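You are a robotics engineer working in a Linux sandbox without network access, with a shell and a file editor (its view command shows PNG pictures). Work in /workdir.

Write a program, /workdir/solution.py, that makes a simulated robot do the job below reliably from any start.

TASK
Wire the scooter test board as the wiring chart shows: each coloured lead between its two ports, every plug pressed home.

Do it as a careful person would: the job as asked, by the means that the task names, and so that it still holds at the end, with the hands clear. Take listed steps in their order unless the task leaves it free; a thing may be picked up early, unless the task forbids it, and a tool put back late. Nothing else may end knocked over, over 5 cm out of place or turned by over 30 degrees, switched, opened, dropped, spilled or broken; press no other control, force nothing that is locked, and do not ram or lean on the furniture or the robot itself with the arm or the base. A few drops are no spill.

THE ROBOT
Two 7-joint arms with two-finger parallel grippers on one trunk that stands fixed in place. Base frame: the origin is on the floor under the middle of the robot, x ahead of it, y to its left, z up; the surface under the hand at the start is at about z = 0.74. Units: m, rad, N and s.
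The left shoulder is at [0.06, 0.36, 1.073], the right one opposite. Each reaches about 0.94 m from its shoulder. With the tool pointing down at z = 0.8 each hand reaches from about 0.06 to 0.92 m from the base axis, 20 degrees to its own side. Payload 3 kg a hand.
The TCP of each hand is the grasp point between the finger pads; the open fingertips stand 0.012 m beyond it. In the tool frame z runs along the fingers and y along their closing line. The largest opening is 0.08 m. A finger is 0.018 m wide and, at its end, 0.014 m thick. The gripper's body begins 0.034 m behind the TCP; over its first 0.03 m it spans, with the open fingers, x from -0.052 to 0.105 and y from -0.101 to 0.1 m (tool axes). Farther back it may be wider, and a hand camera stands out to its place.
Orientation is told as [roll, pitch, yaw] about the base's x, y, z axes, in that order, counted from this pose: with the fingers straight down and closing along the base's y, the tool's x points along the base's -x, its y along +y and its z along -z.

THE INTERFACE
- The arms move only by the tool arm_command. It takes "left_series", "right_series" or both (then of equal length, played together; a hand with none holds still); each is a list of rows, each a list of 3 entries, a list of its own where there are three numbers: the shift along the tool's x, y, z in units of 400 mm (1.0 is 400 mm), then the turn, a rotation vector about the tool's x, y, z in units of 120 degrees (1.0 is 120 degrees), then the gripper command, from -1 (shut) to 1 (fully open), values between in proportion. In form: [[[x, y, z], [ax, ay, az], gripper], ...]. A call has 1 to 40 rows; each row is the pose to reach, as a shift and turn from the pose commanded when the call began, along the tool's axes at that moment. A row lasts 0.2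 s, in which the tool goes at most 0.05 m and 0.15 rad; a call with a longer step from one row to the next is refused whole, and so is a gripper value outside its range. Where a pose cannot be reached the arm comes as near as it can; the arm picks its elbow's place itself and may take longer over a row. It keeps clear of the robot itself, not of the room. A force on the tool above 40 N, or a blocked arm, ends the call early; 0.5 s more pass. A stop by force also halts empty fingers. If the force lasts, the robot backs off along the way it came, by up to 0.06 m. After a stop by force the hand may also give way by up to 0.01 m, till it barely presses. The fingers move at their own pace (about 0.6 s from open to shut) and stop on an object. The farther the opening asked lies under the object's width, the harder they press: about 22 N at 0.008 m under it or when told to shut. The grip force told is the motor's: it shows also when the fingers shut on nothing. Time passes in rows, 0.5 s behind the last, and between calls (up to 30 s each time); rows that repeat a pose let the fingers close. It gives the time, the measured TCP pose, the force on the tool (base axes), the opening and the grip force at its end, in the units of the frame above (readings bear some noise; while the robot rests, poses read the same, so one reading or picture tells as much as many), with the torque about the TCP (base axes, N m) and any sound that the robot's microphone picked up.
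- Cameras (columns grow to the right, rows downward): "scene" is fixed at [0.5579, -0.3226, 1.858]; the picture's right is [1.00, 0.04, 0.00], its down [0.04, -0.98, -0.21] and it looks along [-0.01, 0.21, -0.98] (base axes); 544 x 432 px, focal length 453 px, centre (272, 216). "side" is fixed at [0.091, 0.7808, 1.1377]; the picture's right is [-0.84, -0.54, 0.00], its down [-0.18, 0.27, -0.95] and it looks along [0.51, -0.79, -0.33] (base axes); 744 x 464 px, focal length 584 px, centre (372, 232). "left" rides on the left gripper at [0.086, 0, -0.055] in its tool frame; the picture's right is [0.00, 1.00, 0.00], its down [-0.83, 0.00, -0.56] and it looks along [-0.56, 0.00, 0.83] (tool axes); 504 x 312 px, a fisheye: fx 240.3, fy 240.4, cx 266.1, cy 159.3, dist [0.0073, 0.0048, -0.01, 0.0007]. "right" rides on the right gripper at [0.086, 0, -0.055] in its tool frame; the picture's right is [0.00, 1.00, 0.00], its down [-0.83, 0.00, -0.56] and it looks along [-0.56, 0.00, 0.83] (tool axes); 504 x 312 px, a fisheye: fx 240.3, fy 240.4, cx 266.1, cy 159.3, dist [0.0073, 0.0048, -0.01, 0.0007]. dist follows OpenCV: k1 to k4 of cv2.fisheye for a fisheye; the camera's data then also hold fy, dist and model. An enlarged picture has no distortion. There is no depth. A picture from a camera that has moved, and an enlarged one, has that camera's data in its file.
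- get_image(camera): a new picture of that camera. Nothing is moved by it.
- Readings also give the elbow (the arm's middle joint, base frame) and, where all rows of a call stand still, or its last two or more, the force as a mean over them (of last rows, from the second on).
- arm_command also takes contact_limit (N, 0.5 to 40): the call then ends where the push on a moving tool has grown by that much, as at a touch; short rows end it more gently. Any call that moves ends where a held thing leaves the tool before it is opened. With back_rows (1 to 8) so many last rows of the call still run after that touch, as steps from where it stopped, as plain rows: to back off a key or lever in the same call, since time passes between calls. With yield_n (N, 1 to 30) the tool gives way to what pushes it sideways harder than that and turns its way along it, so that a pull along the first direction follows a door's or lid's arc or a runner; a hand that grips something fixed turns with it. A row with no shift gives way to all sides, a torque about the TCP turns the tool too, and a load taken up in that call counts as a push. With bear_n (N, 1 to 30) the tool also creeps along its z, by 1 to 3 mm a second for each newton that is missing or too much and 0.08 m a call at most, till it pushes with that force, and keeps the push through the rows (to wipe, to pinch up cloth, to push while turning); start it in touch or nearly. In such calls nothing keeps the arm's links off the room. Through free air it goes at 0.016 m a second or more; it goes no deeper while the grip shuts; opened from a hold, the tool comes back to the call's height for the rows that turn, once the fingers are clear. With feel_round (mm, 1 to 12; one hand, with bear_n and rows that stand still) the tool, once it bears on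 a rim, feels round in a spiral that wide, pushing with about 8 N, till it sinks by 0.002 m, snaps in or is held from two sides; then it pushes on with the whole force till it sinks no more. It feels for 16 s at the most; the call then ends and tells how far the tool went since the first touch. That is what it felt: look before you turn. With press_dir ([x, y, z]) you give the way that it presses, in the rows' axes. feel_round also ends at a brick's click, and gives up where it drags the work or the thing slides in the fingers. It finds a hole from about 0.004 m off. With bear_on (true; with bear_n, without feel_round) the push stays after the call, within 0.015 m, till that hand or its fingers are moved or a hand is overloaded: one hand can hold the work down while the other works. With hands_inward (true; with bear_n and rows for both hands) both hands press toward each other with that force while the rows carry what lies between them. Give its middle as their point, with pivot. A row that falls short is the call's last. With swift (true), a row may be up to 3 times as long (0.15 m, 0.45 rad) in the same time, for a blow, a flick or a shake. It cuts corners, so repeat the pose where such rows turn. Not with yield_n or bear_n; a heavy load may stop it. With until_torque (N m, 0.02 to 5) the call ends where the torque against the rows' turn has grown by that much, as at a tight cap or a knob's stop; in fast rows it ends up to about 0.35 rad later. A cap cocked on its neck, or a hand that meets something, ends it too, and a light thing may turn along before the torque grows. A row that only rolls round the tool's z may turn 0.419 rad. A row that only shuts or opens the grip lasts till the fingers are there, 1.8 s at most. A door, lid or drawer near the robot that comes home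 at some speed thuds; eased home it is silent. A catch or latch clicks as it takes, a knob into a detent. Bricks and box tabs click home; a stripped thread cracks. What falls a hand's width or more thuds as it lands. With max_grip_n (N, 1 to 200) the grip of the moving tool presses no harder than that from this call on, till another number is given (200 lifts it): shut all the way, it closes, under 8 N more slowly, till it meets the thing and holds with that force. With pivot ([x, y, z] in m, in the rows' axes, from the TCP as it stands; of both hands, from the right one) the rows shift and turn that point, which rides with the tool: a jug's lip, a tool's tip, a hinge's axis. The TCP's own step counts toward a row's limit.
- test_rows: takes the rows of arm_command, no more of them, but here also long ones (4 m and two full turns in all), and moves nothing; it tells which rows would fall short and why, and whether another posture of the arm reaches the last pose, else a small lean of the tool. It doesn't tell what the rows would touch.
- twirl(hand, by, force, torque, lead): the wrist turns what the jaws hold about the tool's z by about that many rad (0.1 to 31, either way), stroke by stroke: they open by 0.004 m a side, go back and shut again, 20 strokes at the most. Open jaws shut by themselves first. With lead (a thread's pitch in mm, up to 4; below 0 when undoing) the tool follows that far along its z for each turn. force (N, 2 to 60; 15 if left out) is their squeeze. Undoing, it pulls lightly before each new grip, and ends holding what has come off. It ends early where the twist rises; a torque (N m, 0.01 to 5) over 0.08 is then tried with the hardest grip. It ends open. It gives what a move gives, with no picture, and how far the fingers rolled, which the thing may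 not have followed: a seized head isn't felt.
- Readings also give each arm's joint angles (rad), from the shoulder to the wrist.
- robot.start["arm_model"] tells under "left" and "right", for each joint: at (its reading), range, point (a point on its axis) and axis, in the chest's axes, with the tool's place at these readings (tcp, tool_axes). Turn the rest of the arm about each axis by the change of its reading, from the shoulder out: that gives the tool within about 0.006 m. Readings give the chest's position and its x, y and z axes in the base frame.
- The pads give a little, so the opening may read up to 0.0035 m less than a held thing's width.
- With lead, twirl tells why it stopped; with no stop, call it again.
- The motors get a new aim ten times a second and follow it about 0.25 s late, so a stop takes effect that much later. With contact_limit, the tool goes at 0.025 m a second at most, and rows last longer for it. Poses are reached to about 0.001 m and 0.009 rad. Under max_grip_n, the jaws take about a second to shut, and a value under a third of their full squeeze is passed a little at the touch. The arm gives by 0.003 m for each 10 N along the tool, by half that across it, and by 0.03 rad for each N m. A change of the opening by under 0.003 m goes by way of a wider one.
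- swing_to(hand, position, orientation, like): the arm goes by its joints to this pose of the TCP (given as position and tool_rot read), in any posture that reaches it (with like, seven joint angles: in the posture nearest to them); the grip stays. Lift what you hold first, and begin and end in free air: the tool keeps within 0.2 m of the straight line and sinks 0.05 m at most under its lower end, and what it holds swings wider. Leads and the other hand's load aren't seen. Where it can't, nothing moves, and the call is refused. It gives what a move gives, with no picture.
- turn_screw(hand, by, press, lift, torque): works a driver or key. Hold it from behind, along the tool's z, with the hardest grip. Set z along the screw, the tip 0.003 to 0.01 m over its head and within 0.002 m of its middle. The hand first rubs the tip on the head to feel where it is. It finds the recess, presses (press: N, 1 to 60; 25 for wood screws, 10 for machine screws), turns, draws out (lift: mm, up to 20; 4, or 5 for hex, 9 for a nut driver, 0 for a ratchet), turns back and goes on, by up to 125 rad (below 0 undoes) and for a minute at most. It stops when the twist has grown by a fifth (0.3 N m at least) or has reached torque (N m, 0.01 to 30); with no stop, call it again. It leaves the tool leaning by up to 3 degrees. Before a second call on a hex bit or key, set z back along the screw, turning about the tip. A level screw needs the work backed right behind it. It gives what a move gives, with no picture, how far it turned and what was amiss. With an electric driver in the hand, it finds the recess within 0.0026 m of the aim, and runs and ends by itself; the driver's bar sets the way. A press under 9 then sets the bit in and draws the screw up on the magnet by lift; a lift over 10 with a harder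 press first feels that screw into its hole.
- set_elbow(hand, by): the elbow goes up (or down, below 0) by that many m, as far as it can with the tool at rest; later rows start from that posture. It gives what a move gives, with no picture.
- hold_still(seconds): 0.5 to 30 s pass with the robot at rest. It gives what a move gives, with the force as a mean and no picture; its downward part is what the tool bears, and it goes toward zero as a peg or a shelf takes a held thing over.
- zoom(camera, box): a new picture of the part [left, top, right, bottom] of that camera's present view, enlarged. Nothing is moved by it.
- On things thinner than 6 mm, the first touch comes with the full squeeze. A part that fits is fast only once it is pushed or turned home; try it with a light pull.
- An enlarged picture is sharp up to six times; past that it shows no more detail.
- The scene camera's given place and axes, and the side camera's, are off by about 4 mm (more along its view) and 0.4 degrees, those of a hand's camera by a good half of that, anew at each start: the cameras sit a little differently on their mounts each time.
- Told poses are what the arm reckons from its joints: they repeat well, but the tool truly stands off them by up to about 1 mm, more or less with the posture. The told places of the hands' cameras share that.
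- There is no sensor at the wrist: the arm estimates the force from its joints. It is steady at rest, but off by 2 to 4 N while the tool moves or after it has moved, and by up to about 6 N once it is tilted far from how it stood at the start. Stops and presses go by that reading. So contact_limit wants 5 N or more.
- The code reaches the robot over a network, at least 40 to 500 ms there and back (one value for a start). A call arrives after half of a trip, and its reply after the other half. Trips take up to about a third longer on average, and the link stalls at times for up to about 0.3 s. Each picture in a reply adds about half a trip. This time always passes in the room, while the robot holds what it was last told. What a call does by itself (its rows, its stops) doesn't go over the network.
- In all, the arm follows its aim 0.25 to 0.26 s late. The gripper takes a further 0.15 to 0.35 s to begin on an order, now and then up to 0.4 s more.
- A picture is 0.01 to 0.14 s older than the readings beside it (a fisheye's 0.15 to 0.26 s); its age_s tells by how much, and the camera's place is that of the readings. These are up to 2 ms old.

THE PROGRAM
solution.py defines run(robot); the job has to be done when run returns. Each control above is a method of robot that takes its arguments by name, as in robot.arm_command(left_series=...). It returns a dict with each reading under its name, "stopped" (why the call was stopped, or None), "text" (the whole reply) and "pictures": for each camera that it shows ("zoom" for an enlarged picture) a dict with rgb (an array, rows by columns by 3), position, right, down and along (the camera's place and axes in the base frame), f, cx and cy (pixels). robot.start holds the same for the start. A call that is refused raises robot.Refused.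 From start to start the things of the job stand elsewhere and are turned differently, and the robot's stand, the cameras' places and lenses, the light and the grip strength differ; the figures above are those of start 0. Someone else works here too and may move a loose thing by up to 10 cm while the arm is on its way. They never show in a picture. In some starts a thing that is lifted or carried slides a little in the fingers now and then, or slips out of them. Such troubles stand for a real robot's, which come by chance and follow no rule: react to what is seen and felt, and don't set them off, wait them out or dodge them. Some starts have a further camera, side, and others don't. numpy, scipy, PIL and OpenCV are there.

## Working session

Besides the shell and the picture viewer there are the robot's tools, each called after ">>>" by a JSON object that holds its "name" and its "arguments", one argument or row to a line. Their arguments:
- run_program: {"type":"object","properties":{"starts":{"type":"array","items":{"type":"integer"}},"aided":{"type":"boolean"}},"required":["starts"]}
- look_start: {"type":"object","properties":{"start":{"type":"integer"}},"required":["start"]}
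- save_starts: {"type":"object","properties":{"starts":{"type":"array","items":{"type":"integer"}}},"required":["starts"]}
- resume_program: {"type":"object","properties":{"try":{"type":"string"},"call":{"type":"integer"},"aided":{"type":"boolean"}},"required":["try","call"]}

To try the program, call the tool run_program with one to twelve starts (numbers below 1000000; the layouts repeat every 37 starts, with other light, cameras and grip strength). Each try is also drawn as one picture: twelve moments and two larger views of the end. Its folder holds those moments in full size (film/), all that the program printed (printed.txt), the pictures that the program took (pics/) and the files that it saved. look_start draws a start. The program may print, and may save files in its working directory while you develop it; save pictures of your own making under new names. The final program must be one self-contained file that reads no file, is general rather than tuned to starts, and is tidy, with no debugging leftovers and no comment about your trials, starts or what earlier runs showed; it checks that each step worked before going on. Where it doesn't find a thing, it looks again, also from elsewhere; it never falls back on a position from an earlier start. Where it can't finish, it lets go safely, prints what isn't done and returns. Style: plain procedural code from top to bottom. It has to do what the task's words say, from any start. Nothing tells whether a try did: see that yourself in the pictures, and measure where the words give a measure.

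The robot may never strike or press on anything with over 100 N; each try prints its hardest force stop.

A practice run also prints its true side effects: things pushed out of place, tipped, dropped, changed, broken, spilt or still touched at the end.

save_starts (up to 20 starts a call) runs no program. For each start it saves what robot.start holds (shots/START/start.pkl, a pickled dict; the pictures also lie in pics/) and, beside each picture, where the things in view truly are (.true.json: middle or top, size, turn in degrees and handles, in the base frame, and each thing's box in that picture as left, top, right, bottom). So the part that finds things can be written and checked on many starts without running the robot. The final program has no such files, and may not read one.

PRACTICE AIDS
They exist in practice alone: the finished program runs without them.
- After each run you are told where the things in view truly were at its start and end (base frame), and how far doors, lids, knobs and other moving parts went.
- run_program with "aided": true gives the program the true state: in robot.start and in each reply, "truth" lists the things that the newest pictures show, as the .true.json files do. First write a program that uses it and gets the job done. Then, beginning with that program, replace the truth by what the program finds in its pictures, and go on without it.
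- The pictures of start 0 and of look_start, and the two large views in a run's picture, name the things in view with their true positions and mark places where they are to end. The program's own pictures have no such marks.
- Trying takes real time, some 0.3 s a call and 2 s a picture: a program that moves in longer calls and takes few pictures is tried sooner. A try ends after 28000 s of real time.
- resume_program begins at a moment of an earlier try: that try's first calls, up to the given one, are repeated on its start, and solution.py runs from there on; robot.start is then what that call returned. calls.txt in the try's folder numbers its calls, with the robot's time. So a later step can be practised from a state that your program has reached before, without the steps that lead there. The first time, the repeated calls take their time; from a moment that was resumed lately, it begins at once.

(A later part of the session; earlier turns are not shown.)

```bash
cd /workdir; cat src/d_pick.py
```

```text
# ---------------------------------------------------------------- taking a lead off the table

# Where to look for a lead: the hand, the place in the board's frame and the hand's pitch.
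AREAS = [('left', (0.02, 0.35, -BOARD_HEIGHT), 15), ('right', (0.02, -0.35, -BOARD_HEIGHT), 15),
         ('left', (0.09, 0.38, -BOARD_HEIGHT), 5), ('right', (0.09, -0.34, -BOARD_HEIGHT), 5)]


def survey(area):
    hand, place, pitch = area
    state['opening'][hand] = 0.08
    move({hand: [viewpoint(hand, on_board(place), turn(Y, pitch) @ TOOL_DOWN, 0.32)], OTHER[hand]: [rest_pose(OTHER[hand])]})
    state['tag'] = 'survey'  #D
    picture = state['surveys'][area] = without_fingers(look_at(hand, on_board(place), 0.42), hand)
    return picture


def spot_lying(area, colour, standing):
    """Likely plugs of this colour in the latest picture of an area, leaving out those off the table."""
    picture = state['surveys'][area]
    spots = spot_plugs(picture, colour, standing[..., 2], on_board(area[1]) + Z * BODY_RADIUS, np.eye(3), 0.48, range(0, 180, 10))
    return [spot for spot in spots if np.all(np.abs(from_board(spot[1])[:2] - [0.045, 0.03]) < [0.225, 0.525])]


def onto_ground(picture, points, height):
    """Points moved along their lines of sight to that height over the board or, beside it, over the table."""
    pixels = project(picture, points)
    high, low = (on_level(picture, pixels, state['board'][2] - drop + height) for drop in (0, BOARD_HEIGHT))
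    return np.where(over_board(high)[..., None], high, low)


def find_lead(colour):
    """Area after area in which the lead shows: the hand, its picture and map, and the plugs with their cables."""
    def promise(area):
        if area not in state['surveys']:
            return 0
        spots = spot_lying(area, colour, standing_out(state['surveys'][area], colour))
        return spots[0][0] if spots else 0

    first = max(AREAS[:2], key=promise)
    for area in [first] + [a for a in AREAS if a != first]:
        hand, picture, ends = area[0], survey(area), []
        standing = standing_out(picture, colour)
        for value, point, axis in spot_lying(area, colour, standing)[:4]:
            point = onto_ground(picture, point, BODY_RADIUS)
            close = look_at(hand, point, 0.09)
            state['fit'] = 'spot'  #D
            plug, score = max((fit_plug(colour, [close], (point + way * BODY / 2, way), np.cross(Z, way), (0.003, 0.0015, 0.0002), (6, 4))
                               for way in (axis, -axis)), key=lambda fit: fit[1])
            cable, length = trace_cable(picture, standing, plug)
            log('spot', colour, '%.2f %.2f %.1f' % (value, score, length), len(cable), from_board(plug[0]))  #D
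            if score + min(length, 12) / 40 > LYING_SCORE and length > 2 and has_colour(close, colour, plug[0] - plug[1] * BODY / 2):
                ends.append((plug, close, onto_ground(picture, cable, 0.002)))
            if len(ends) == 2:
                break
        if ends:
            yield hand, picture, standing, ends


def cross_grasp(plug, approach, depth, angle):
    """The pose that holds a plug's front end across the fingers, its pin toward the camera."""
    shoulder, direction = plug
    axes = frame(approach - direction * (approach @ direction), direction) @ turn(Y, -angle)
    return shoulder - axes[:, 2] * depth, axes


def finger_points(opening):
    outline = [(opening / 2 + y, z) for y, z in ((0, FINGERTIP), (0.0145, FINGERTIP), (0.016, -0.005), (0.023, -0.014), (0.036, -0.03))]
    return np.array([(x, side * y, z) for x in (-0.009, 0.009) for side in (-1, 1) for y, z in outline])


def lying_grasp(plug, angle):
    """A cross grasp from above, with the fingertips just clear of what the plug lies on."""
    position, axes = cross_grasp(plug, -Z, 0.008, angle)
    lowest = (position + finger_points(0) @ axes.T)[:, 2].min()
    return position + Z * max(0, min(ground(plug[0]), state['board'][2]) + 0.0015 - lowest), axes


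def clutter_map(picture, ends):
    """Where leads other than the one with these ends lie in the picture."""
    grey = cv2.GaussianBlur(np.log(picture['rgb'].mean(2, dtype=np.float32) + 4), (0, 0), 0.9)
    coloured = np.max([standing_out(picture, colour)[..., 2] for colour in COLOURS], 0) > 0.55
    outlined = cv2.morphologyEx(np.sqrt(cv2.blur(picture['rgb'], (3, 3)).astype(np.float32)), cv2.MORPH_GRADIENT, np.ones((9, 9)))
    dark = cv2.morphologyEx(grey, cv2.MORPH_BLACKHAT, np.ones((9, 9))) > 0.4
    clutter = ((coloured & (outlined.max(2) > 1.2)) | dark).astype(np.uint8)
    for (shoulder, direction), _, cable in ends:
        for points, radius in ((cable, 0.004), (shoulder + np.linspace(0.005, -0.03, 7)[:, None] * direction, 0.009)):
            pixels = project(picture, points).round().astype(int)
            sizes = 2 * radius * picture['f'] / ((points - picture['position']) @ picture['axes'][:, 2])
            for start, end, size in zip(pixels.tolist(), pixels[1:].tolist(), sizes):
                cv2.line(clutter, start, end, 0, max(1, round(size)))
    return dict(picture, clutter=cv2.GaussianBlur(clutter.astype(np.float32), (0, 0), 1))


def cluttered(picture, points):
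    return sample_at(picture['clutter'], project(picture, points)[None]).mean()


def pose_cost(hand, position, axes, opening):
    """How bad a pose for a grasp is: endless where the hand would hit something, high where it failed before."""
    points = position + np.vstack([HAND_POINTS, finger_points(opening)]) @ axes.T
    reach = np.linalg.norm((position - SHOULDER[hand])[:2])
    if np.any(points[:, 2] < ground(points)) or not 0.26 < reach < 0.78:
        return np.inf
    tries = sum(np.linalg.norm(position - tried) < 0.02 for tried in state['tried'])
    return 0.2 * abs(to_numbers(hand, position, axes)[5]) + 2 * tries + 20 * max(0, reach - 0.72)


def grasp_cost(picture, position, axes, opening):
    """The cost of the pose, and more where the fingers would meet other leads."""
    swept = grid(position + axes @ [-0.011, -opening / 2 - 0.014, 0.009], axes[:, 0] * 0.002, axes[:, 1] * (opening + 0.028) / 29, 12, 30)
    return pose_cost(picture['hand'], position, axes, opening) + 40 * cluttered(picture, swept.reshape(-1, 3))


def plug_grasps(picture, plug):
    """Ways to take a lying plug across the fingers, with their costs."""
    for angle in (10, 3):
        position, axes = lying_grasp(plug, angle)
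        yield (grasp_cost(picture, position, axes, PLUG_OPENING) + 0.04 * (10 - angle),
               dict(position=position, axes=axes, opening=PLUG_OPENING, plug=plug, angle=angle))


def cable_grasps(picture, standing, plug, cable):
    """Ways to pinch the cable that leaves this plug, with their costs; where another runs along it, both might come."""
    for i in range(3, len(cable) - 3):
        onward = unit((cable[i + 2] - cable[i - 2]) * [1, 1, 0])
        behind, heading = (i + 1) * CABLE_STEP, np.arctan2(onward[1], onward[0])
        clearly = cable_score(picture, standing, cable[i - 2:i + 3], np.full(5, heading)).mean()
        can_drag = behind < 0.1 and plug[1][0] < -0.5 and cable[:i + 3, 2].max() < state['board'][2]
        beside = cable[max(0, i - 8):i + 9, None] + np.linspace(-0.009, 0.009, 13)[:, None] * np.cross(Z, onward)
        cost = (20 * max(0, min(behind, CABLE - behind) - 0.04) + 2 * (1 - clearly) + (0 if can_drag else 2.5)
                + 2 * (np.ptp(cable[max(0, i - 12):i + 12, 2]) > 0.01) + 60 * cluttered(picture, beside.reshape(-1, 3)))
        for way, skew in itertools.product((1, -1), (0, -20, 20, -40, 40)):
            position, axes = cable[i] + Z * (FINGERTIP - 0.0015), frame(-Z, turn(Z, skew) @ onward * way)
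            opening = 0.013 + 0.0005 * abs(skew)
            yield (cost + (skew / 35) ** 2 + grasp_cost(picture, position, axes, opening),
                   dict(position=position, axes=axes, opening=opening, point=cable[i], onward=onward, end=plug if can_drag else None,
                        square=frame(-Z, onward * way), hang=(max(behind, CABLE - behind) + 0.03, -90 * way * np.sign(CABLE / 2 - behind))))


def in_all(views, name, points):
    """The least that a map of any of the views shows at the points."""
    rows = points.reshape(-1, points.shape[-2], 3)
    return np.min([sample_at(view[name], project(view, rows)) for view in views], 0).reshape(points.shape[:-1])


def board_views(colour, hand):
    """This hand's half of the board from four sides, with maps of the thin things of this colour."""
    aim, views = on_board([0, SIDE[hand] * 0.1, 0.02]), []
    state['opening'][hand] = 0.08
    rest(*HANDS)
    for lean, pitch in ((20, -8), (-15, -8), (-15, 20), (20, 20)):
        go(hand, *viewpoint(hand, aim, tool(hand, lean) @ turn(Y, pitch), 0.29))
        state['tag'] = 'board'  #D
        views.append(thin_things(without_fingers(look_at(hand, aim, 0.34), hand), colour))
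    rest(hand)
    return views


def thin_things(picture, colour):
    thin = cv2.morphologyEx(standing_out(picture, colour)[..., 2], cv2.MORPH_TOPHAT, cv2.getStructuringElement(cv2.MORPH_ELLIPSE, (11, 11)))
    return dict(clutter_map(picture, []), thin=cv2.GaussianBlur(thin, (0, 0), 1))


def raised_grasps(views):
    """Ways to pinch a cable that lies over the plugs on the board, at the height where all views agree on it."""
    hand, opening = views[0]['hand'], 0.014
    level = grid(np.array([-0.12, SIDE[hand] * 0.1 - 0.15, 0]), X * 0.0015, Y * 0.0015, 160, 200)
    space = on_board(level + np.arange(0.002, 0.1, 0.002)[:, None, None, None] * Z)
    scores = in_all(views, 'thin', space)
    ways = np.array([turn(Z, heading) @ turn(Y, slope) @ X for heading in range(0, 180, 10) for slope in range(-45, 46, 15)])
    fingers = np.array([(x, side * y, z) for side in (1, -1) for x in (-0.008, 0, 0.008)
                        for y in np.arange(0.006, 0.023, 0.002) for z in np.arange(-0.02, 0.013, 0.004)])
    for point in space[(scores > 0.25) & (scores == maximum_filter(scores, (11, 5, 5)))][:300]:
        along = in_all(views, 'thin', point + ways[:, None] * np.linspace(-0.009, 0.009, 9)[:, None]).mean(1)
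        way = ways[along.argmax()]
        position = np.r_[point[:2], max(point[2] + 0.001, min(ground(point), state['board'][2]) + FINGERTIP + 0.0005)]
        for sign in (1, -1):
            axes = frame(-Z, way * sign)
            cost = (pose_cost(hand, position, axes, opening) + 30 * in_all(views, 'clutter', position + fingers @ axes.T).mean()
                    + 6 * (1 - along.max()) + 3 * way[2] ** 2 + 60 * max(0, state['board'][2] + 0.05 - point[2]))
            if along.max() > 0.25:
                yield cost, dict(position=position, axes=axes, opening=opening, point=point, onward=way, hang=(0.22, 90), hand=hand)


def cheapest(options):
    return min(options, key=lambda option: option[0], default=(np.inf, None))


def drag_targets(picture, pinch):
    """Poses in which the pinching hand could leave the plug pointing at the robot, with their costs."""
    shoulder, direction = pinch['end']
    heading = -state['board_axes'][:, 0]
    rotation = frame(Z, heading) @ frame(Z, direction).T
    _, y, z = from_board(shoulder)
    for ahead, aside in itertools.product(np.arange(-0.162, -0.07, 0.015), np.arange(-0.12, 0.121, 0.008)):
        target = on_board([ahead, y + aside, z])
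        position, axes = target + rotation @ (pinch['position'] - shoulder), rotation @ pinch['square']
        shift = position - pinch['position']
        twist = to_numbers(picture['hand'], position, axes)[5] - to_numbers(picture['hand'], position, pinch['axes'])[5]
        if not 0.22 < abs(y + aside) < 0.47 or shift[0] > 0.005 or np.linalg.norm(target - shoulder) < 0.02 or abs(twist) > 2:
            continue
        room = grid(target + heading * 0.02 - Y * 0.04, -heading * 0.003, Y * 0.002, 20, 41).reshape(-1, 3)
        cost = max(cheapest(plug_grasps(picture, (target + Y * miss, heading)))[0] for miss in (-0.012, 0.012))
        cost += 20 * cluttered(picture, room) + grasp_cost(picture, position, axes, 0.012) + 8 * np.linalg.norm(shift)
        yield cost, (position, axes)


def come_near(hand, grasp):
    """Bring the open fingers over the grasp, and take a picture of it."""
    position, axes = grasp['position'], grasp['axes']
    state['opening'][hand] = grasp['opening']
    x, y, z = from_board(position)
    move({hand: [(on_board([min(x, 0.1), np.clip(y, -0.35, 0.4), z + 0.16]), axes), (position + Z * (0.1 if z > 0 else 0.06), axes)]})
    return look_at(hand, position - Z * 0.008, 0.1)


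def come_down(hand, position, axes, beyond):
    go(hand, position + Z * 0.03, axes, 0.6)
    go(hand, position + Z * 0.016, axes, 0.4)
    reply = push(hand, position - Z * beyond, 7, 0.008)
    log('down', '%.4f' % (pose(hand)[0][2] - position[2]), reply[hand + '_force'])  #D
    if pose(hand)[0][2] > position[2] + 0.0025:
        raise RuntimeError('the fingers met something on the way down')
    if reply['stopped']:
        go(hand, pose(hand)[0] + Z * 0.0005, axes)


def take_plug(colour, hand, grasp, earlier):
    close, raised = come_near(hand, grasp), grasp['position'][2] > state['board'][2]
    state['fit'] = 'table'  #D
    plug, score = fit_plug(colour, [earlier, close], grasp['plug'], np.cross(Z, grasp['plug'][1]),
                           (0.0015, 0.0015, 0.001), (3, 15 if raised else 6), 0.025 if raised else 0.006)
    if score < LYING_SCORE - 0.25 or not has_colour(close, colour, plug[0] - plug[1] * BODY / 2):
        raise RuntimeError('the plug is no longer where it was seen')
    come_down(hand, *lying_grasp(plug, grasp['angle']), 0)
    close_on(hand, 'cross', plug)


def take_cable(colour, hand, grasp):
    close = shrunk(come_near(hand, grasp), 0.35)
    onward = grasp['onward']
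    shifts = np.arange(-0.012, 0.0121, 0.0005)[:, None] * unit(np.cross(Z, onward))
    points = (grasp['point'] + shifts[:, None] + np.linspace(-0.006, 0.006, 7)[:, None] * onward).reshape(-1, 3)
    scores = cable_score(close, standing_out(close, colour), points, np.full(len(points), np.arctan2(onward[1], onward[0])))
    scores = np.convolve(scores.reshape(-1, 7).mean(1), np.ones(5) / 5, 'same') - 12 * np.linalg.norm(shifts, axis=1)
    log('cable', colour, '%.2f' % scores.max(), shifts[scores.argmax()])  #D
    if scores.max() < 0.2:
        raise RuntimeError('the cable is no longer where it was seen')
    come_down(hand, grasp['position'] + shifts[scores.argmax()], grasp['axes'], 0.0005 * (1 + state['mishaps']))
    close_on(hand, 'cable')
    state['hang'][hand] = grasp['hang']


def drag(hand, position, axes):
    """Carry the pinched end of a lead low over the table, and leave it there."""
    start, start_axes = pose(hand)
    move({hand: [(start + Z * 0.045, start_axes), (position + Z * 0.045 - X * 0.015, axes), (position + Z * 0.002, axes)]}, 0.35)
    let_go(hand, 0.016)
    go(hand, position + Z * 0.08, axes, 0.6)


def lift(hand):
    position, axes = pose(hand)
    x, y, _ = from_board(position)
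    y = np.clip(y, -0.35, 0.4)
    move({hand: [(position + Z * 0.06, axes), (on_board([np.clip(x, -0.06, 0.08), y, 0.17]), axes),
                 (on_board([0.01, y, 0.35]), axes)]}, 0.7)


def lay_down(hand):
    """Lay the lead that hangs from this hand on a free strip of the table."""
    picture = clutter_map(state['surveys'][AREAS[HANDS.index(hand)]], [])
    y = min(SIDE[hand] * np.arange(0.29, 0.385, 0.01), key=lambda y: cluttered(
        picture, on_board(grid(np.array([-0.15, y - 0.03, -BOARD_HEIGHT]), X * 0.004, Y * 0.002, 60, 31)).reshape(-1, 3)))
    move({hand: [(on_board([0.02, y, 0.38]), TOOL_DOWN)], OTHER[hand]: [rest_pose(OTHER[hand])]}, 0.7)
    move({hand: [(on_board([x, y, z]), TOOL_DOWN) for x, z in ((0.13, 0.29), (0.02, 0.12), (-0.11, 0.012))]}, 0.5)
    let_go(hand, 0.04)
    go(hand, on_board([-0.14, y, 0.2]), TOOL_DOWN, 0.7)


def pick_off_board(colour):
    cost, grasp = cheapest(option for hand in HANDS for option in raised_grasps(board_views(colour, hand)))
    if cost == np.inf:
        raise RuntimeError('the lead is not to be seen where it can be taken')
    log('grasp raised', colour, grasp['hand'], '%.2f' % cost, from_board(grasp['point']), grasp['onward'])  #D
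    state['tried'].append(grasp['position'])
    take_cable(colour, grasp['hand'], grasp)
    lift(grasp['hand'])


def pick_up(colour, may_wait):
    """Lift the lead by a plug, or make room for that first. False if it had better wait for its neighbours to go."""
    for hand, picture, standing, ends in find_lead(colour):
        picture = clutter_map(picture, ends)
        cost, grasp = cheapest(option for plug, _, _ in ends for option in plug_grasps(picture, plug))
        log('plug cost', '%.2f' % cost)  #D
        if cost > EASY_GRASP:
            on_top = any(over_board(cable).any() for _, _, cable in ends)
            if on_top and state['mishaps'] % 2:
                return pick_off_board(colour)
            pinch_cost, pinch = cheapest(option for plug, _, cable in ends for option in cable_grasps(picture, standing, plug, cable))
            log('pinch cost', '%.2f' % pinch_cost)  #D
            if may_wait and pinch_cost > EASY_GRASP and not (state['mishaps'] and on_top):
                return False
            if pinch_cost + EASY_GRASP < cost:
                cost, grasp = pinch_cost, pinch
        if cost < np.inf and (cost < EASY_GRASP or not over_board(grasp['position'])):
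            break
    else:
        return pick_off_board(colour)
    log('grasp', colour, hand, '%.2f' % cost, from_board(grasp['position']), grasp.get('angle'), grasp.get('hang'), grasp['opening'])  #D
    cost, target = cheapest(drag_targets(picture, grasp) if grasp.get('end') and state['drags'] < 3 else [])
    state['tried'].append(grasp['position'])
    if 'plug' in grasp:
        take_plug(colour, hand, grasp, next(close for plug, close, _ in ends if plug is grasp['plug']))
    else:
        take_cable(colour, hand, grasp)
    if cost < np.inf:
        log('drag', '%.2f' % cost, from_board(target[0]))  #D
        state['drags'] += 1
        drag(hand, *target)
    else:
        lift(hand)
    return True
```

```bash
cd /workdir; cat src/b_board.py src/c_plug.py
```

```text
# ---------------------------------------------------------------- the board and its chart

def search_board(picture):
    """Match the pattern of dark sockets in a picture: score (1 at best), middle and yaw."""
    step, corner = 0.002, np.array([0.3, -0.5, 0.74 + BOARD_HEIGHT])
    view = sample_at(picture['rgb'], project(picture, grid(corner, X * step, Y * step, 300, 500)))
    grey = cv2.GaussianBlur(np.log(view.mean(2, dtype=np.float32) + 8), (0, 0), 1.5)
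    ring = [np.roll(grey, (round(6.5 * np.sin(a)), round(6.5 * np.cos(a))), (0, 1)) for a in np.arange(8) * np.pi / 4]
    dark = np.clip(2 * (np.min(ring, 0) - grey), 0, 1)
    best = (0, corner, 0)
    for yaw in np.arange(-20, 20, 0.5):
        offsets = np.round(PORTS @ turn(Z, yaw).T / step).astype(int)
        score = sum(np.roll(dark, (-x, -y), (0, 1)) for x, y, _ in offsets) / len(PORTS)
        if score.max() > best[0]:
            row, column = np.unravel_index(score.argmax(), score.shape)
            best = (score.max(), corner + step * np.array([row, column, 0]), yaw)
    return best


def find_board():
    pictures = [remount(p, np.zeros(7)) for p in state['robot'].start['pictures'].values()]
    for hand, y in (('left', 0.1), ('right', -0.1), ('left', 0.3), ('right', -0.3), (None, 0)):
        score, middle, yaw = max((search_board(p) for p in pictures), key=lambda found: found[0])
        if score > 0.7:
            state['board'], state['board_axes'] = middle, turn(Z, yaw)
            return
        if hand:
            move({h: [(np.array([0.4, y if h == hand else SIDE[h] * 0.33, 1.1]), TOOL_DOWN)] for h in HANDS})
            pictures = [remount(state['robot'].get_image(camera=hand)['pictures'][hand], np.zeros(7))]
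    raise RuntimeError('the board is not to be seen')


def find_sockets(picture):
    """Pixels of the middles of the empty sockets in a picture, by port."""
    step, found = 0.0004, {}
    corner = on_board([-0.06, -0.21, 0])
    along, across = state['board_axes'].T[:2] * step
    grey = sample_at(picture['rgb'], project(picture, grid(corner, along, across, 300, 1050))).mean(2, dtype=np.float32)
    dark = grey < 0.62 * cv2.morphologyEx(grey, cv2.MORPH_CLOSE, np.ones((61, 61)))
    for outline in cv2.findContours(dark.astype(np.uint8), cv2.RETR_LIST, cv2.CHAIN_APPROX_NONE)[0]:
        if len(outline) < 60:
            continue
        (column, row), (a, b), _ = cv2.fitEllipse(outline)
        if not 0.013 < a * step <= b * step < 0.019 or len(outline) > 3.1 * b:
            continue
        middle = corner + row * along + column * across
        misses = np.linalg.norm(on_board(PORTS) - middle, axis=1)
        if abs(cv2.contourArea(outline) / (np.pi * a * b / 4) - 1) < 0.03 and misses.min() < 0.016:
            found[int(misses.argmin())] = project(picture, middle)
    return found


def feel_board(hand):
    """The board's height, by a touch of the shut fingers between the rows of ports."""
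    spot = on_board([0, SIDE[hand] * 0.05, FINGERTIP])
    state['opening'][hand] = 0.004
    go(hand, spot + Z * 0.012, TOOL_DOWN, 0.7)
    reply = push(hand, spot - Z * 0.012, 6, 0.006)
    if not reply['stopped']:
        raise RuntimeError('the board is not felt where it was seen')
    height = pose(hand)[0][2] - FINGERTIP
    log('felt', hand, height, reply[hand + '_force'])  #D
    go(hand, spot + Z * 0.06)
    state['opening'][hand] = 0.08
    return height


def calibrate():
    """Fit the board's pose and the mounting of both hand cameras to views of the sockets."""
    views, heights = [], []
    rest(*HANDS)
    for hand in HANDS:
        for twist, pitch, distance, y in ((0, 22, 0.28, 0.03), (-70, 5, 0.24, 0.03), (0, 5, 0.16, 0.08),
                                          (65, 17, 0.24, 0.03), (0, 0, 0.125, 0.02)):
            aim = on_board([0, SIDE[hand] * y, 0])
            go(hand, *viewpoint(hand, aim, tool(hand, 0, twist) @ turn(Y, pitch), distance))
            picture = look_at(hand, aim, 1.25 * distance)
            if not views:
                score, middle, yaw = search_board(picture)
                if score > 0.7:
                    state['board'], state['board_axes'] = middle, turn(Z, yaw)
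            views.append((picture, find_sockets(picture)))
        bare = sample_at(picture['rgb'], project(picture, on_board(grid(np.array([-0.01, -0.05, 0]), X / 500, Y / 500, 10, 50))))
        gains = BOARD_TINT / np.median(bare, (0, 1))
        state['balance'][hand] = gains / gains[1]
        heights.append(feel_board(hand))
        rest(hand)
    if any(sum(len(found) >= 4 for p, found in views if p['hand'] == hand) < 3 for hand in HANDS):
        raise RuntimeError('too few sockets are to be seen')

    def misfit(v):
        ports = v[:3] + PORTS @ turn(Z, v[3]).T
        parts = [v[4:] / np.tile([0.003] * 3 + [0.005] * 3 + [0.004], 2), (v[2] - np.array(heights)) / 0.00005]
        for picture, found in views:
            if found:
                camera = remount(picture, v[4 + 7 * HANDS.index(picture['hand']):])
                parts.append((on_level(camera, list(found.values()), v[2]) - ports[list(found)])[:, :2].ravel() / 0.0004)
        return np.concatenate(parts)

    DATA['cal'] = ([(p['index'], f) for p, f in views], heights)  #D
    yaw = np.degrees(Rotation.from_matrix(state['board_axes']).as_rotvec()[2])
    fit = least_squares(misfit, np.r_[state['board'], yaw, np.zeros(14)], x_scale='jac', loss='soft_l1', f_scale=2).x
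    state['board'], state['board_axes'] = fit[:3], turn(Z, fit[3])
    state['mount'] = {'left': fit[4:11], 'right': fit[11:]}
    log('calibrated', fit[:4], fit[4:11], fit[11:], [len(f) for _, f in views], np.abs(misfit(fit)[16:]).mean() * 0.4)  #D



def chart_colours(picture):
    """The colours of the dots on the chart, which are laid out like the ports, and how well that pattern fits."""
    step, slope = 0.001, state['board_axes'] @ unit(np.array([0.084, 0, 0.295]))
    corner = on_board([0.138, 0.26, -BOARD_HEIGHT]) + slope * 0.24
    view = sample_at(picture['rgb'], project(picture, grid(corner, -slope * step, -state['board_axes'][:, 1] * step, 210, 440)))
    view = view.astype(np.float32) / cv2.medianBlur(cv2.dilate(view, np.ones((9, 9))), 51).clip(1)
    ink = np.minimum(cv2.distanceTransform((view.min(2) < 0.6).astype(np.uint8), cv2.DIST_L2, 5), 6) / 6
    best = (0, None)
    for scale, angle in itertools.product(np.arange(0.9, 1.11, 0.015), np.arange(-3, 3.1, 0.75)):
        dots = np.round((PORTS * [-0.93, -0.74, 0] * scale / step) @ turn(Z, angle).T)[:, :2].astype(int)
        dots -= dots.min(0)
        rows, columns = ink.shape - dots.max(0)
        score = sum(ink[r:r + rows, c:c + columns] for r, c in dots) / len(dots)
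        if score.max() > best[0]:
            best = (score.max(), dots + np.unravel_index(score.argmax(), score.shape))
    return cv2.blur(view, (5, 5))[tuple(best[1].T)] * 200, best[0]


def read_chart():
    """The two ports of each colour."""
    names = np.repeat(list(COLOURS), 2)
    for hand, x, y in (('right', 0.03, 0), ('left', 0.02, 0.03), ('right', 0, -0.03), ('left', -0.02, 0.05)):
        go(hand, on_board([x, y, 0.235]), state['board_axes'] @ turn(Y, -31) @ TOOL_DOWN)
        state['tag'] = 'chart'  #D
        dots, score = chart_colours(look_at(hand, on_board([0.18, 0.03, 0.1]), 0.45))
        rest(hand)
        misfit = np.column_stack([unlikeness(dots, name) for name in names])
        ports, picks = linear_sum_assignment(misfit)
        log('chart', score, misfit[ports, picks].max(), (names[misfit.argmin(1)] == names[picks]).sum())  #D
        if score > 0.6 and (names[misfit.argmin(1)] == names[picks]).sum() >= len(PORTS) - 2:
            return {colour: ports[names[picks] == colour].tolist() for colour in COLOURS}
    raise RuntimeError('the chart cannot be read')


# ---------------------------------------------------------------- seeing a plug

def tint(rgb):
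    """Red over green, green over blue and brightness, as logarithms."""
    logs = np.log(np.asarray(rgb, np.float32) + 4)
    return np.stack([logs[..., 0] - logs[..., 1], logs[..., 1] - logs[..., 2], logs.max(-1)], -1)


def unlikeness(rgb, colour):
    """How far colours are from a lead's, allowing for its sheen and for the exposure; under 1 is alike."""
    seen, own = tint(rgb), tint(COLOURS[colour])
    strength = np.linalg.norm(own[:2]) + 1e-3
    share = np.clip(seen[..., :2] @ own[:2] / strength ** 2, 0.6, 1.25)
    hue = np.linalg.norm(seen[..., :2] - share[..., None] * own[:2], axis=-1) / (0.07 + 0.12 * strength)
    return np.hypot(hue, (seen[..., 2] - own[2]) / 0.6)


def edges_of(rgb, sigma):
    """The blurred picture, and per pixel three numbers for how strong its edges are in each direction."""
    image = cv2.GaussianBlur(np.sqrt(rgb.astype(np.float32)), (0, 0), sigma)
    across, down = (cv2.Sobel(image, -1, *order, scale=sigma / 8) for order in ((1, 0), (0, 1)))
    edges = np.dstack([cv2.transform(a * b, np.ones((1, 3))) for a, b in ((across, across), (across, down), (down, down))])
    return image ** 2, edges / (cv2.blur(edges[..., 0] + edges[..., 2], (int(7 * sigma) | 1,) * 2)[..., None] + EDGE_FLOOR ** 2)


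def likeness(rgb, colour):
    return np.exp(-0.5 * unlikeness(rgb, colour) ** 2).astype(np.float32)


def without_fingers(picture, hand):
    """The picture with the part blanked that the hand's fingers and palm cover."""
    position, axes = pose(hand)
    inner = width(hand) / 2 - 0.001
    clear = np.ones(picture['rgb'].shape[:2], np.float32)
    for sides, end in (((inner, inner + 0.02), 0.0135), ((-inner, -inner - 0.02), 0.0135), ((inner, 0.1), -0.008),
                       ((-inner, -0.1), -0.008), ((-0.1, 0.1), -0.026)):
        corners = np.array(list(itertools.product((-0.0105, 0.0105), sides, (-0.05, end))))
        cv2.fillConvexPoly(clear, cv2.convexHull(project(picture, position + corners @ axes.T).astype(np.int32)), 0)
    return dict(picture, weight=clear)


def evidence(picture, colour, point, blur):
    sigma = max(1.0, blur * picture['f'] / np.linalg.norm(point - picture['position']))
    image, edges = edges_of(picture['rgb'], sigma)
    return (np.dstack([edges, likeness(image, colour)]) * np.atleast_3d(picture.get('weight', 1))).astype(np.float32)


def match(picture, maps, shoulders, directions):
    """How well a plug in each of these poses agrees with the picture."""
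    s = ((shoulders - picture['position']) @ picture['axes']).astype(np.float32)[:, None]
    d = (directions @ picture['axes']).astype(np.float32)[:, None]
    ahead = -(s * d).sum(-1, keepdims=True)
    far = np.linalg.norm(s + ahead * d, axis=-1, keepdims=True) + 1e-6
    toward = -(s + ahead * d) / far
    aside = np.cross(d, toward)

    def column(values):
        return np.asarray(values, np.float32).reshape(1, -1, 1)

    def unhidden(t, radius):
        beyond = np.maximum(t, -BODY - t)
        behind = np.where(t > 0, -ahead, ahead + BODY)
        return (beyond <= 0) | (behind < 0) | (beyond * far > (beyond + behind) * np.sqrt(BODY_RADIUS ** 2 - radius ** 2 + 1e-9))

    def read(points):
        pixels = points[..., :2] / np.maximum(points[..., 2:], 0.01) * picture['f'] + [picture['cx'], picture['cy']]
        pixels = pixels.astype(np.float32)
        return cv2.remap(maps, pixels, None, cv2.INTER_LINEAR)

    t, radius, length = (column(np.repeat(c, 2)) for c in PROFILE.T)
    sign = column([1, -1] * len(PROFILE))
    cosine = np.minimum(radius / far, 1)
    parts = [(s + t * d + radius * (cosine * toward + sign * np.sqrt(1 - cosine ** 2) * aside),
              d * length * unhidden(t, radius))]
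    angle = column(np.arange(14) * np.pi / 7)
    spoke = np.cos(angle) * toward + np.sin(angle) * aside
    step = np.cross(d, spoke) * (BODY_RADIUS * np.pi / 7)
    facing = np.cos(angle) * far > BODY_RADIUS
    parts.append((s + BODY_RADIUS * spoke, step * (facing | (ahead > 0))))
    parts.append((s - BODY * d + (BODY_RADIUS - 0.0003) * spoke, step * (facing | (ahead < -BODY))))
    angle = column([-0.9, 0, 0.9])
    onward = unit(np.cross(s, aside))
    onward *= np.sign((onward * d).sum(-1, keepdims=True))
    parts.append((s + (PIN - PIN_RADIUS) * d + PIN_RADIUS * (np.cos(angle) * onward + np.sin(angle) * aside),
                  (np.cos(angle) * aside - np.sin(angle) * onward) * 0.003 * unhidden(np.float32(PIN), 0)))

    def crossing(points, steps):
        """The strength of the edges that run along and across the steps, and the steps' length in the picture."""
        u, v = np.moveaxis(steps[..., :2] - points[..., :2] / points[..., 2:] * steps[..., 2:], -1, 0)
        xx, xy, yy, _ = np.moveaxis(read(points), -1, 0)
        return (np.sqrt(np.maximum(v * v * xx - 2 * u * v * xy + u * u * yy, 0)).sum(1),
                np.sqrt(np.maximum(u * u * xx + 2 * u * v * xy + v * v * yy, 0)).sum(1), np.hypot(u, v).sum(1) + 1e-9)

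    along, across, length = crossing(*(np.concatenate(p, 1) for p in zip(*parts)))
    angle = column([-0.6, 0, 0.6] * 7)
    skin = s + column(np.repeat(np.linspace(-0.003, -0.022, 7), 3)) * d + BODY_RADIUS * (np.cos(angle) * toward + np.sin(angle) * aside)
    _, blemish, skin_length = crossing(skin, np.broadcast_to(d, skin.shape))
    t, offset, weight = (column(c) for c in COLOUR_SPOTS.T)
    tinted = (read(s + t * d + offset * aside)[..., 3:] * weight).sum((1, 2))
    return (along - 0.6 * across) / length - SMOOTH_WEIGHT * blemish / skin_length + COLOUR_WEIGHT * tinted


def fit_plug(colour, pictures, guess, aside, shifts, turns, depth=0.0):
    """The pose near the guess that agrees best with the pictures, and its score.

    The guess may be off by the shifts (along the plug, aside and across), by the turns (toward aside
    and across) and by the depth (along the first picture's line of sight).
    """
    shoulder, direction = guess
    middle = shoulder - direction * BODY / 2
    ways = np.vstack([frame(direction, aside).T[[2, 0, 1]], unit(middle - pictures[0]['position'])])
    spread = np.r_[shifts, depth + 1e-6, np.radians(turns)]
    random = np.random.default_rng(0)

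    def poses(errors):
        directions = unit(direction + errors[:, 4:] @ ways[1:3])
        return middle + errors[:, :4] @ ways + directions * BODY / 2, directions

    def scatter(*shape):
        return random.normal(size=shape + (6,)) * random.uniform(0.2, 1.4, shape + (1,))

    errors = scatter(6000, 1) * spread
    for blur, keep, count in ((0.0009, 50, 60), (0.0006, 20, 80), (0.0004, 8, 120), (0.0003, 3, 200), (0.00025, 1, 200)):
        maps = [evidence(p, colour, middle, blur) for p in pictures]
        for _ in range(2):
            flat = errors.reshape(-1, 6)
            scores = np.mean([match(p, m, *poses(flat)) for p, m in zip(pictures, maps)], 0)
            scores -= PRIOR * np.log1p(((2 * flat / spread) ** 2).sum(1))
            leaders = scores.reshape(errors.shape[:2]).argmax(1) + np.arange(len(errors)) * errors.shape[1]
            leaders = leaders[np.argsort(-scores[leaders])[:keep]]
            jumps = scatter(len(leaders), count) * np.minimum(spread, np.array([1.5, 1.5, 1.5, 3, 90, 90]) * blur)
            jumps[:, 0] = 0
            errors = flat[leaders, None] + jumps
    shoulders, directions = poses(flat[leaders])
    log_fit(colour, pictures, guess, (aside, shifts, turns, depth), (shoulders[0], directions[0]), scores[leaders[0]], maps)  #D
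    return (shoulders[0], directions[0]), scores[leaders[0]]


def has_colour(picture, colour, middle):
    """Whether a plug's body about this middle has that colour rather than another lead's."""
    patch = grid(middle - (picture['axes'][:, 0] + picture['axes'][:, 1]) * 0.004, *picture['axes'].T[:2] * 0.001, 9, 9)
    rgb = np.median(sample_at(picture['rgb'], project(picture, patch)), (0, 1))
    return unlikeness(rgb, colour) < min(3, min(unlikeness(rgb, name) for name in COLOURS) + 0.5)


def standing_out(picture, colour):
    """Per pixel, how it departs from its surroundings toward the colour: how clearly, how truly and how fully."""
    image = cv2.GaussianBlur(picture['rgb'].astype(np.float32), (0, 0), 0.9)
    around = tint(cv2.medianBlur(picture['rgb'], 61))
    seen, wanted = ((tint(c) - around) / [0.025, 0.05, 0.2] for c in (image, COLOURS[colour]))
    size = np.linalg.norm(wanted, axis=2) + 0.5
    share = (seen * wanted).sum(2) / size ** 2
    miss = np.linalg.norm(seen - share.clip(0, 1.3)[..., None] * wanted, axis=2) / (1.5 + 0.2 * size * share.clip(0, 1))
    truly = np.exp(-0.5 * miss ** 2) * picture.get('weight', 1)
    return np.dstack([share * size / np.maximum(2.5, 0.17 * size), truly, truly * (share / 0.8).clip(0, 1)]).astype(np.float32)


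def spot_plugs(picture, colour, coloured, middle, axes, size, angles):
    """Shapes of a plug's body in a plane, helped by a map of the colour: score, middle and axis, the best first."""
    step, count, found = BODY / 24, int(size / BODY * 24), []
    layers = np.dstack([picture['rgb'], coloured]).astype(np.float32)
    for angle in angles:
        along, across = (axes @ turn(Z, angle)).T[:2] * step
        points = grid(middle - (along + across) * count / 2, along, across, count, count)
        view = cv2.remap(layers, project(picture, points).astype(np.float32), None, cv2.INTER_LINEAR)
        edges = np.sqrt(edges_of(view[..., :3], 1.1)[1].clip(0))
        side = cv2.blur(edges[..., 0] - 0.6 * edges[..., 2], (1, 23))
        end = cv2.blur(edges[..., 2] - 0.6 * edges[..., 0], (11, 1))
        body, strip = cv2.blur(view[..., 3], (11, 23)), cv2.blur(view[..., 3], (3, 23))
        score = np.minimum(np.roll(side, 6, 1), np.roll(side, -6, 1)) + 0.25 * (np.roll(end, 12, 0) + np.roll(end, -12, 0))
        score += body - 0.25 * (np.roll(strip, 10, 1) + np.roll(strip, -10, 1) + np.roll(body, 25, 0) + np.roll(body, -25, 0))
        score -= 0.5 * cv2.blur(edges[..., 2], (7, 17))
        peaks = (score > 0.4) & (body > 0.15) & (score == cv2.dilate(score, np.ones((15, 15))))
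        found += [(value, point, along / step) for value, point in zip(score[peaks], points[peaks])]
    found = sorted(found, key=lambda spot: -spot[0])[:100]
    return [a for i, a in enumerate(found)
            if all(np.linalg.norm(a[1] - b[1]) > 0.015 for b in found[:i]) and has_colour(picture, colour, a[1])]


def cable_score(picture, standing, points, headings):
    """How much the picture looks like a cable lying at the points with these headings, from 0 to 1."""
    aside = np.stack([-np.sin(headings), np.cos(headings), 0 * headings], -1)[:, None]
    seen = sample_at(standing, project(picture, points[:, None] + aside * np.array([-0.0045, -0.0008, 0.0008, 0.0045])[:, None]))
    core = seen[:, 1:3].mean(1)
    return np.clip(core[:, 0] - seen[:, ::3, 0].max(1).clip(0), 0, 1) * core[:, 1]


def trace_cable(picture, standing, plug):
    """Points, a short step apart, of the cable that leaves this plug, as far as it can be followed."""
    turns = np.radians(np.arange(-24, 25, 6))
    paths = (plug[0] - plug[1] * (BODY + 0.009) - Z * 0.004)[None, None]
    headings, totals, best = np.arctan2(-plug[1][1:2], -plug[1][:1]), np.zeros(1), (0, paths[0])
    for _ in range(int(CABLE / CABLE_STEP)):
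        headings = (headings[:, None] + turns).ravel()
        paths = np.repeat(paths, len(turns), 0)
        steps = CABLE_STEP * np.c_[np.cos(headings), np.sin(headings), 0 * headings]
        gains = sum(cable_score(picture, standing, paths[:, -1] + steps * share, headings) for share in (0.5, 1)) / 2
        totals = (totals[:, None] - 1.5 * turns ** 2).ravel() + gains - 0.25
        paths = np.concatenate([paths, (paths[:, -1] + steps)[:, None]], 1)
        order = np.argsort(-totals)
        cells = np.round(np.c_[paths[order, -1, :2] / 0.0007, headings[order] / 0.1])
        order = order[np.sort(np.unique(cells, axis=0, return_index=True)[1])[:250]]
        paths, headings, totals = paths[order], headings[order], totals[order]
        if totals[0] > best[0]:
            best = (totals[0], paths[0])
    return best[1], best[0]
```

```bash
cd /workdir; cat src/z_debug.py src/y_drop.py; cat rs.py; cat L.sh; cat hs.py
```

```text
import pickle, time
np.set_printoptions(precision=4, suppress=True, linewidth=220)
DATA = dict(pics=[], fits=[], calls=[])
T0 = time.time()
class _L:
    def write(s, t): open('log.txt', 'a').write(t)
    def flush(s): pass
LOG = _L()
def log(*a):
    print('[%d %.0fs %.0fr]' % (len(DATA['calls']) + len(DATA['pics']) + state.get('snaps', 0), state['reply']['time'], time.time() - T0), *a, file=LOG, flush=True)
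def log_call(arguments, r):
    DATA['calls'].append({k: v for k, v in r.items() if k not in ('pictures', 'arm_model', 'truth')})
    extra = [l for l in r['text'].split('\n') if l.strip() and not l.startswith(('left_', 'right_', 'time', 'chest', 'truth', 'left joints', 'right joints', 'stopped', 'heard: snap')) and 'stops so far' not in l]
    if extra or r['stopped']:
        log('   ', str(r['stopped'])[:110], [e[:300] for e in extra], *[(h, r[h + '_position'], r[h + '_force'], r[h + '_width'], r[h + '_joint angles']) for h in HANDS if h + '_series' in arguments])
def log_picture(p, r):
    p['truth'] = r.get('truth', []); p['index'] = len(DATA['pics'])
    DATA['pics'].append(dict({k: v for k, v in p.items() if k != 'rgb'}, jpg=cv2.imencode('.jpg', p['rgb'], [1, 97, cv2.IMWRITE_JPEG_SAMPLING_FACTOR, cv2.IMWRITE_JPEG_SAMPLING_FACTOR_444])[1], tag=state.pop('tag', None),
                             poses={h: pose(h) for h in HANDS}, widths={h: width(h) for h in HANDS}, time=state['reply']['time'], seated=dict(state['seated'])))
def snapshot():
    if SNAP:
        state['snaps'] = state.get('snaps', 0) + 1
        state['robot'].get_image(camera='side' if 'side' in state['robot'].start['pictures'] else 'scene')
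def save_data():
    DATA['state'] = {k: v for k, v in state.items() if k not in ('robot', 'reply')}
    pickle.dump(DATA, open('data.pkl', 'wb'))
    log('real time', time.time() - T0)
def log_fit(colour, pictures, guess, spread, plug, score, maps):
    tag = state.get('fit')
    if 'index' not in pictures[0] or 'nolog' in state: return
    each = [float(match(p, m, plug[0][None], plug[1][None])[0]) for p, m in zip(pictures, maps)]
    middle = plug[0] - plug[1] * 0.013
    true = [np.array(t['centre']) for p in pictures[-1:] for t in p['truth'] if t['name'] == colour + ' plug']
    true = min(true, key=lambda c: np.linalg.norm(c - middle)) if true else None
    DATA['fits'].append(dict(tag=tag, colour=colour, pics=[p['index'] for p in pictures], weights=[None if 'weight' not in p else cv2.resize(np.float32(p['weight']), (126, 126)).astype(np.float16) for p in pictures], guess=guess, spread=spread, plug=plug, score=score, each=each, true=true))
    log('fit', tag, colour, '%.2f' % score, np.round(each, 2), 'moved', np.round((plug[0] - guess[0]) * 1000, 1), '%.0f deg' % np.degrees(np.arccos(min(1, plug[1] @ guess[1]))), '' if true is None else 'err %.1f' % (1000 * np.linalg.norm(middle - true)))
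_run = run
def run(robot):
    try:
        _run(robot)
    finally:
        snapshot(); state['surveys'] = 0; save_data()
_attempt = attempt
def attempt(step, *a):
    if time.time() - T0 > CAP: raise TimeoutError('debug cap')
    return _attempt(step, *a)
CAP = 6500


import random as _random
def next_step(colour, ports, may_wait, _n=next_step):
    if 'drops' not in state:
        r = _random.Random(int(state['board'][0] * 1e6))
        state['drops'] = dict(zip((2, 4, 6, 8), r.sample('AABBCDEF', 4)))
    along, cross, cable = holding('along'), holding('cross'), holding('cable')
    free = sum(p not in state['seated'] for p in ports)
    done = sum(all(p in state['seated'] for p in ps) for ps in state['wiring'].values())
    kind = state['drops'].get(done)
    state['slip'] = {'A': free == 2 and not along and not cable and cross, 'B': free == 2 and not cross and not cable and along,
                     'C': free == 2 and cross and along, 'D': free == 2 and along and cross,
                     'E': free == 1 and not along and cross, 'F': free == 1 and not cross and not cable and along}.get(kind)
    if state['slip']:
        del state['drops'][done]; log('TEST drop', kind, colour, state['slip'])
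    return _n(colour, ports, may_wait)
def move(ways, pace=1.0, _m=move, **options):
    _m(ways, pace, **options)
    hand = state.pop('slip', None)
    if hand:
        set_fingers(hand, 0.03); state['robot'].hold_still(seconds=1); log_call({}, state['reply']); set_fingers(hand, 0)
        raise RuntimeError('test slip')
# rs.py NNN : per forced drop, what followed
import sys,glob,re
for f in sorted(glob.glob(f'runs/{sys.argv[1]}_*/log.txt')):
    out=[];cur=None
    for l in open(f):
        m=re.match(r'\[(\d+) (\d+)s \d+r\] (.*)',l)
        if not m: continue
        c,t,x=m.groups()
        if x.startswith('TEST drop'): w=x.split(); out.append(f'\n   {w[2]} {w[3]} @{c}/{t}s:'); cur=w[3]
        elif x.startswith('grasp raised'): out.append('R'+x.split()[2][:2]+x.split()[4])
        elif x.startswith('grasp') and x.split()[1]==cur: out.append('G'+x.split()[3])
        elif x.startswith('unplug'): out.append('U')
        elif x.startswith('insert') and 'snap' in x and cur: out.append('+')
        elif x.startswith('MISHAP') and 'test slip' not in x:
            for k,v in (('not to be seen','.'),('cable is no longer','?c'),('plug is no longer','?p'),('not a cable','0c'),('not a cross','0x'),('not a along','0a'),('met something','met'),('reach its aim','aim'),('snap','nosnap'),('seen hanging','nohang'),('does not hang','badhang'),('along the','badalong'),('across the','badcross'),('limit','FORCE'),('blocked','BLOCK'),('left the tool','lost'),('lost its','lost'),('came out','pop')):
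                if k in x: out.append(v); break
            else: out.append(x[:30])
    s=' '.join(out); s=re.sub(r'(\. ){3,}','... ',s)
    print(f[9:16],'\n'.join(l[:330] for l in s.split('\n')))
L () 
{ 
    grep -v "fit spot" runs/$1/log.txt | awk -F'[][ ]' -v a=$2 -v b=$3 '$2>=a && $2<=b' | grep -v moved.0 | cut -c1-${4:-130}
}
import sys,glob,re,numpy as np
V=[]
for r in sys.argv[1:]:
  for f in sorted(glob.glob(f'runs/{r}_*/log.txt')):
    for l in open(f):
        if '] step ' in l: st=eval(re.search(r'\{.*\}',l).group()); 
        if '] hanging ' in l:
            v=np.array(re.sub(r'[\[\]]',' ',l.split('hanging')[1]).split(),float)
            holder=[h for h in st if st[h]][0]; s=1 if holder=='left' else -1
            V.append((v[4]*s,v[3],v[5],st[holder],f[5:16],l.split(']')[0]))
V.sort(reverse=True); print(len(V))
for v in V[:12]: print(v)
print(np.percentile([v[0] for v in V],[1,10,50,90,99]))
```

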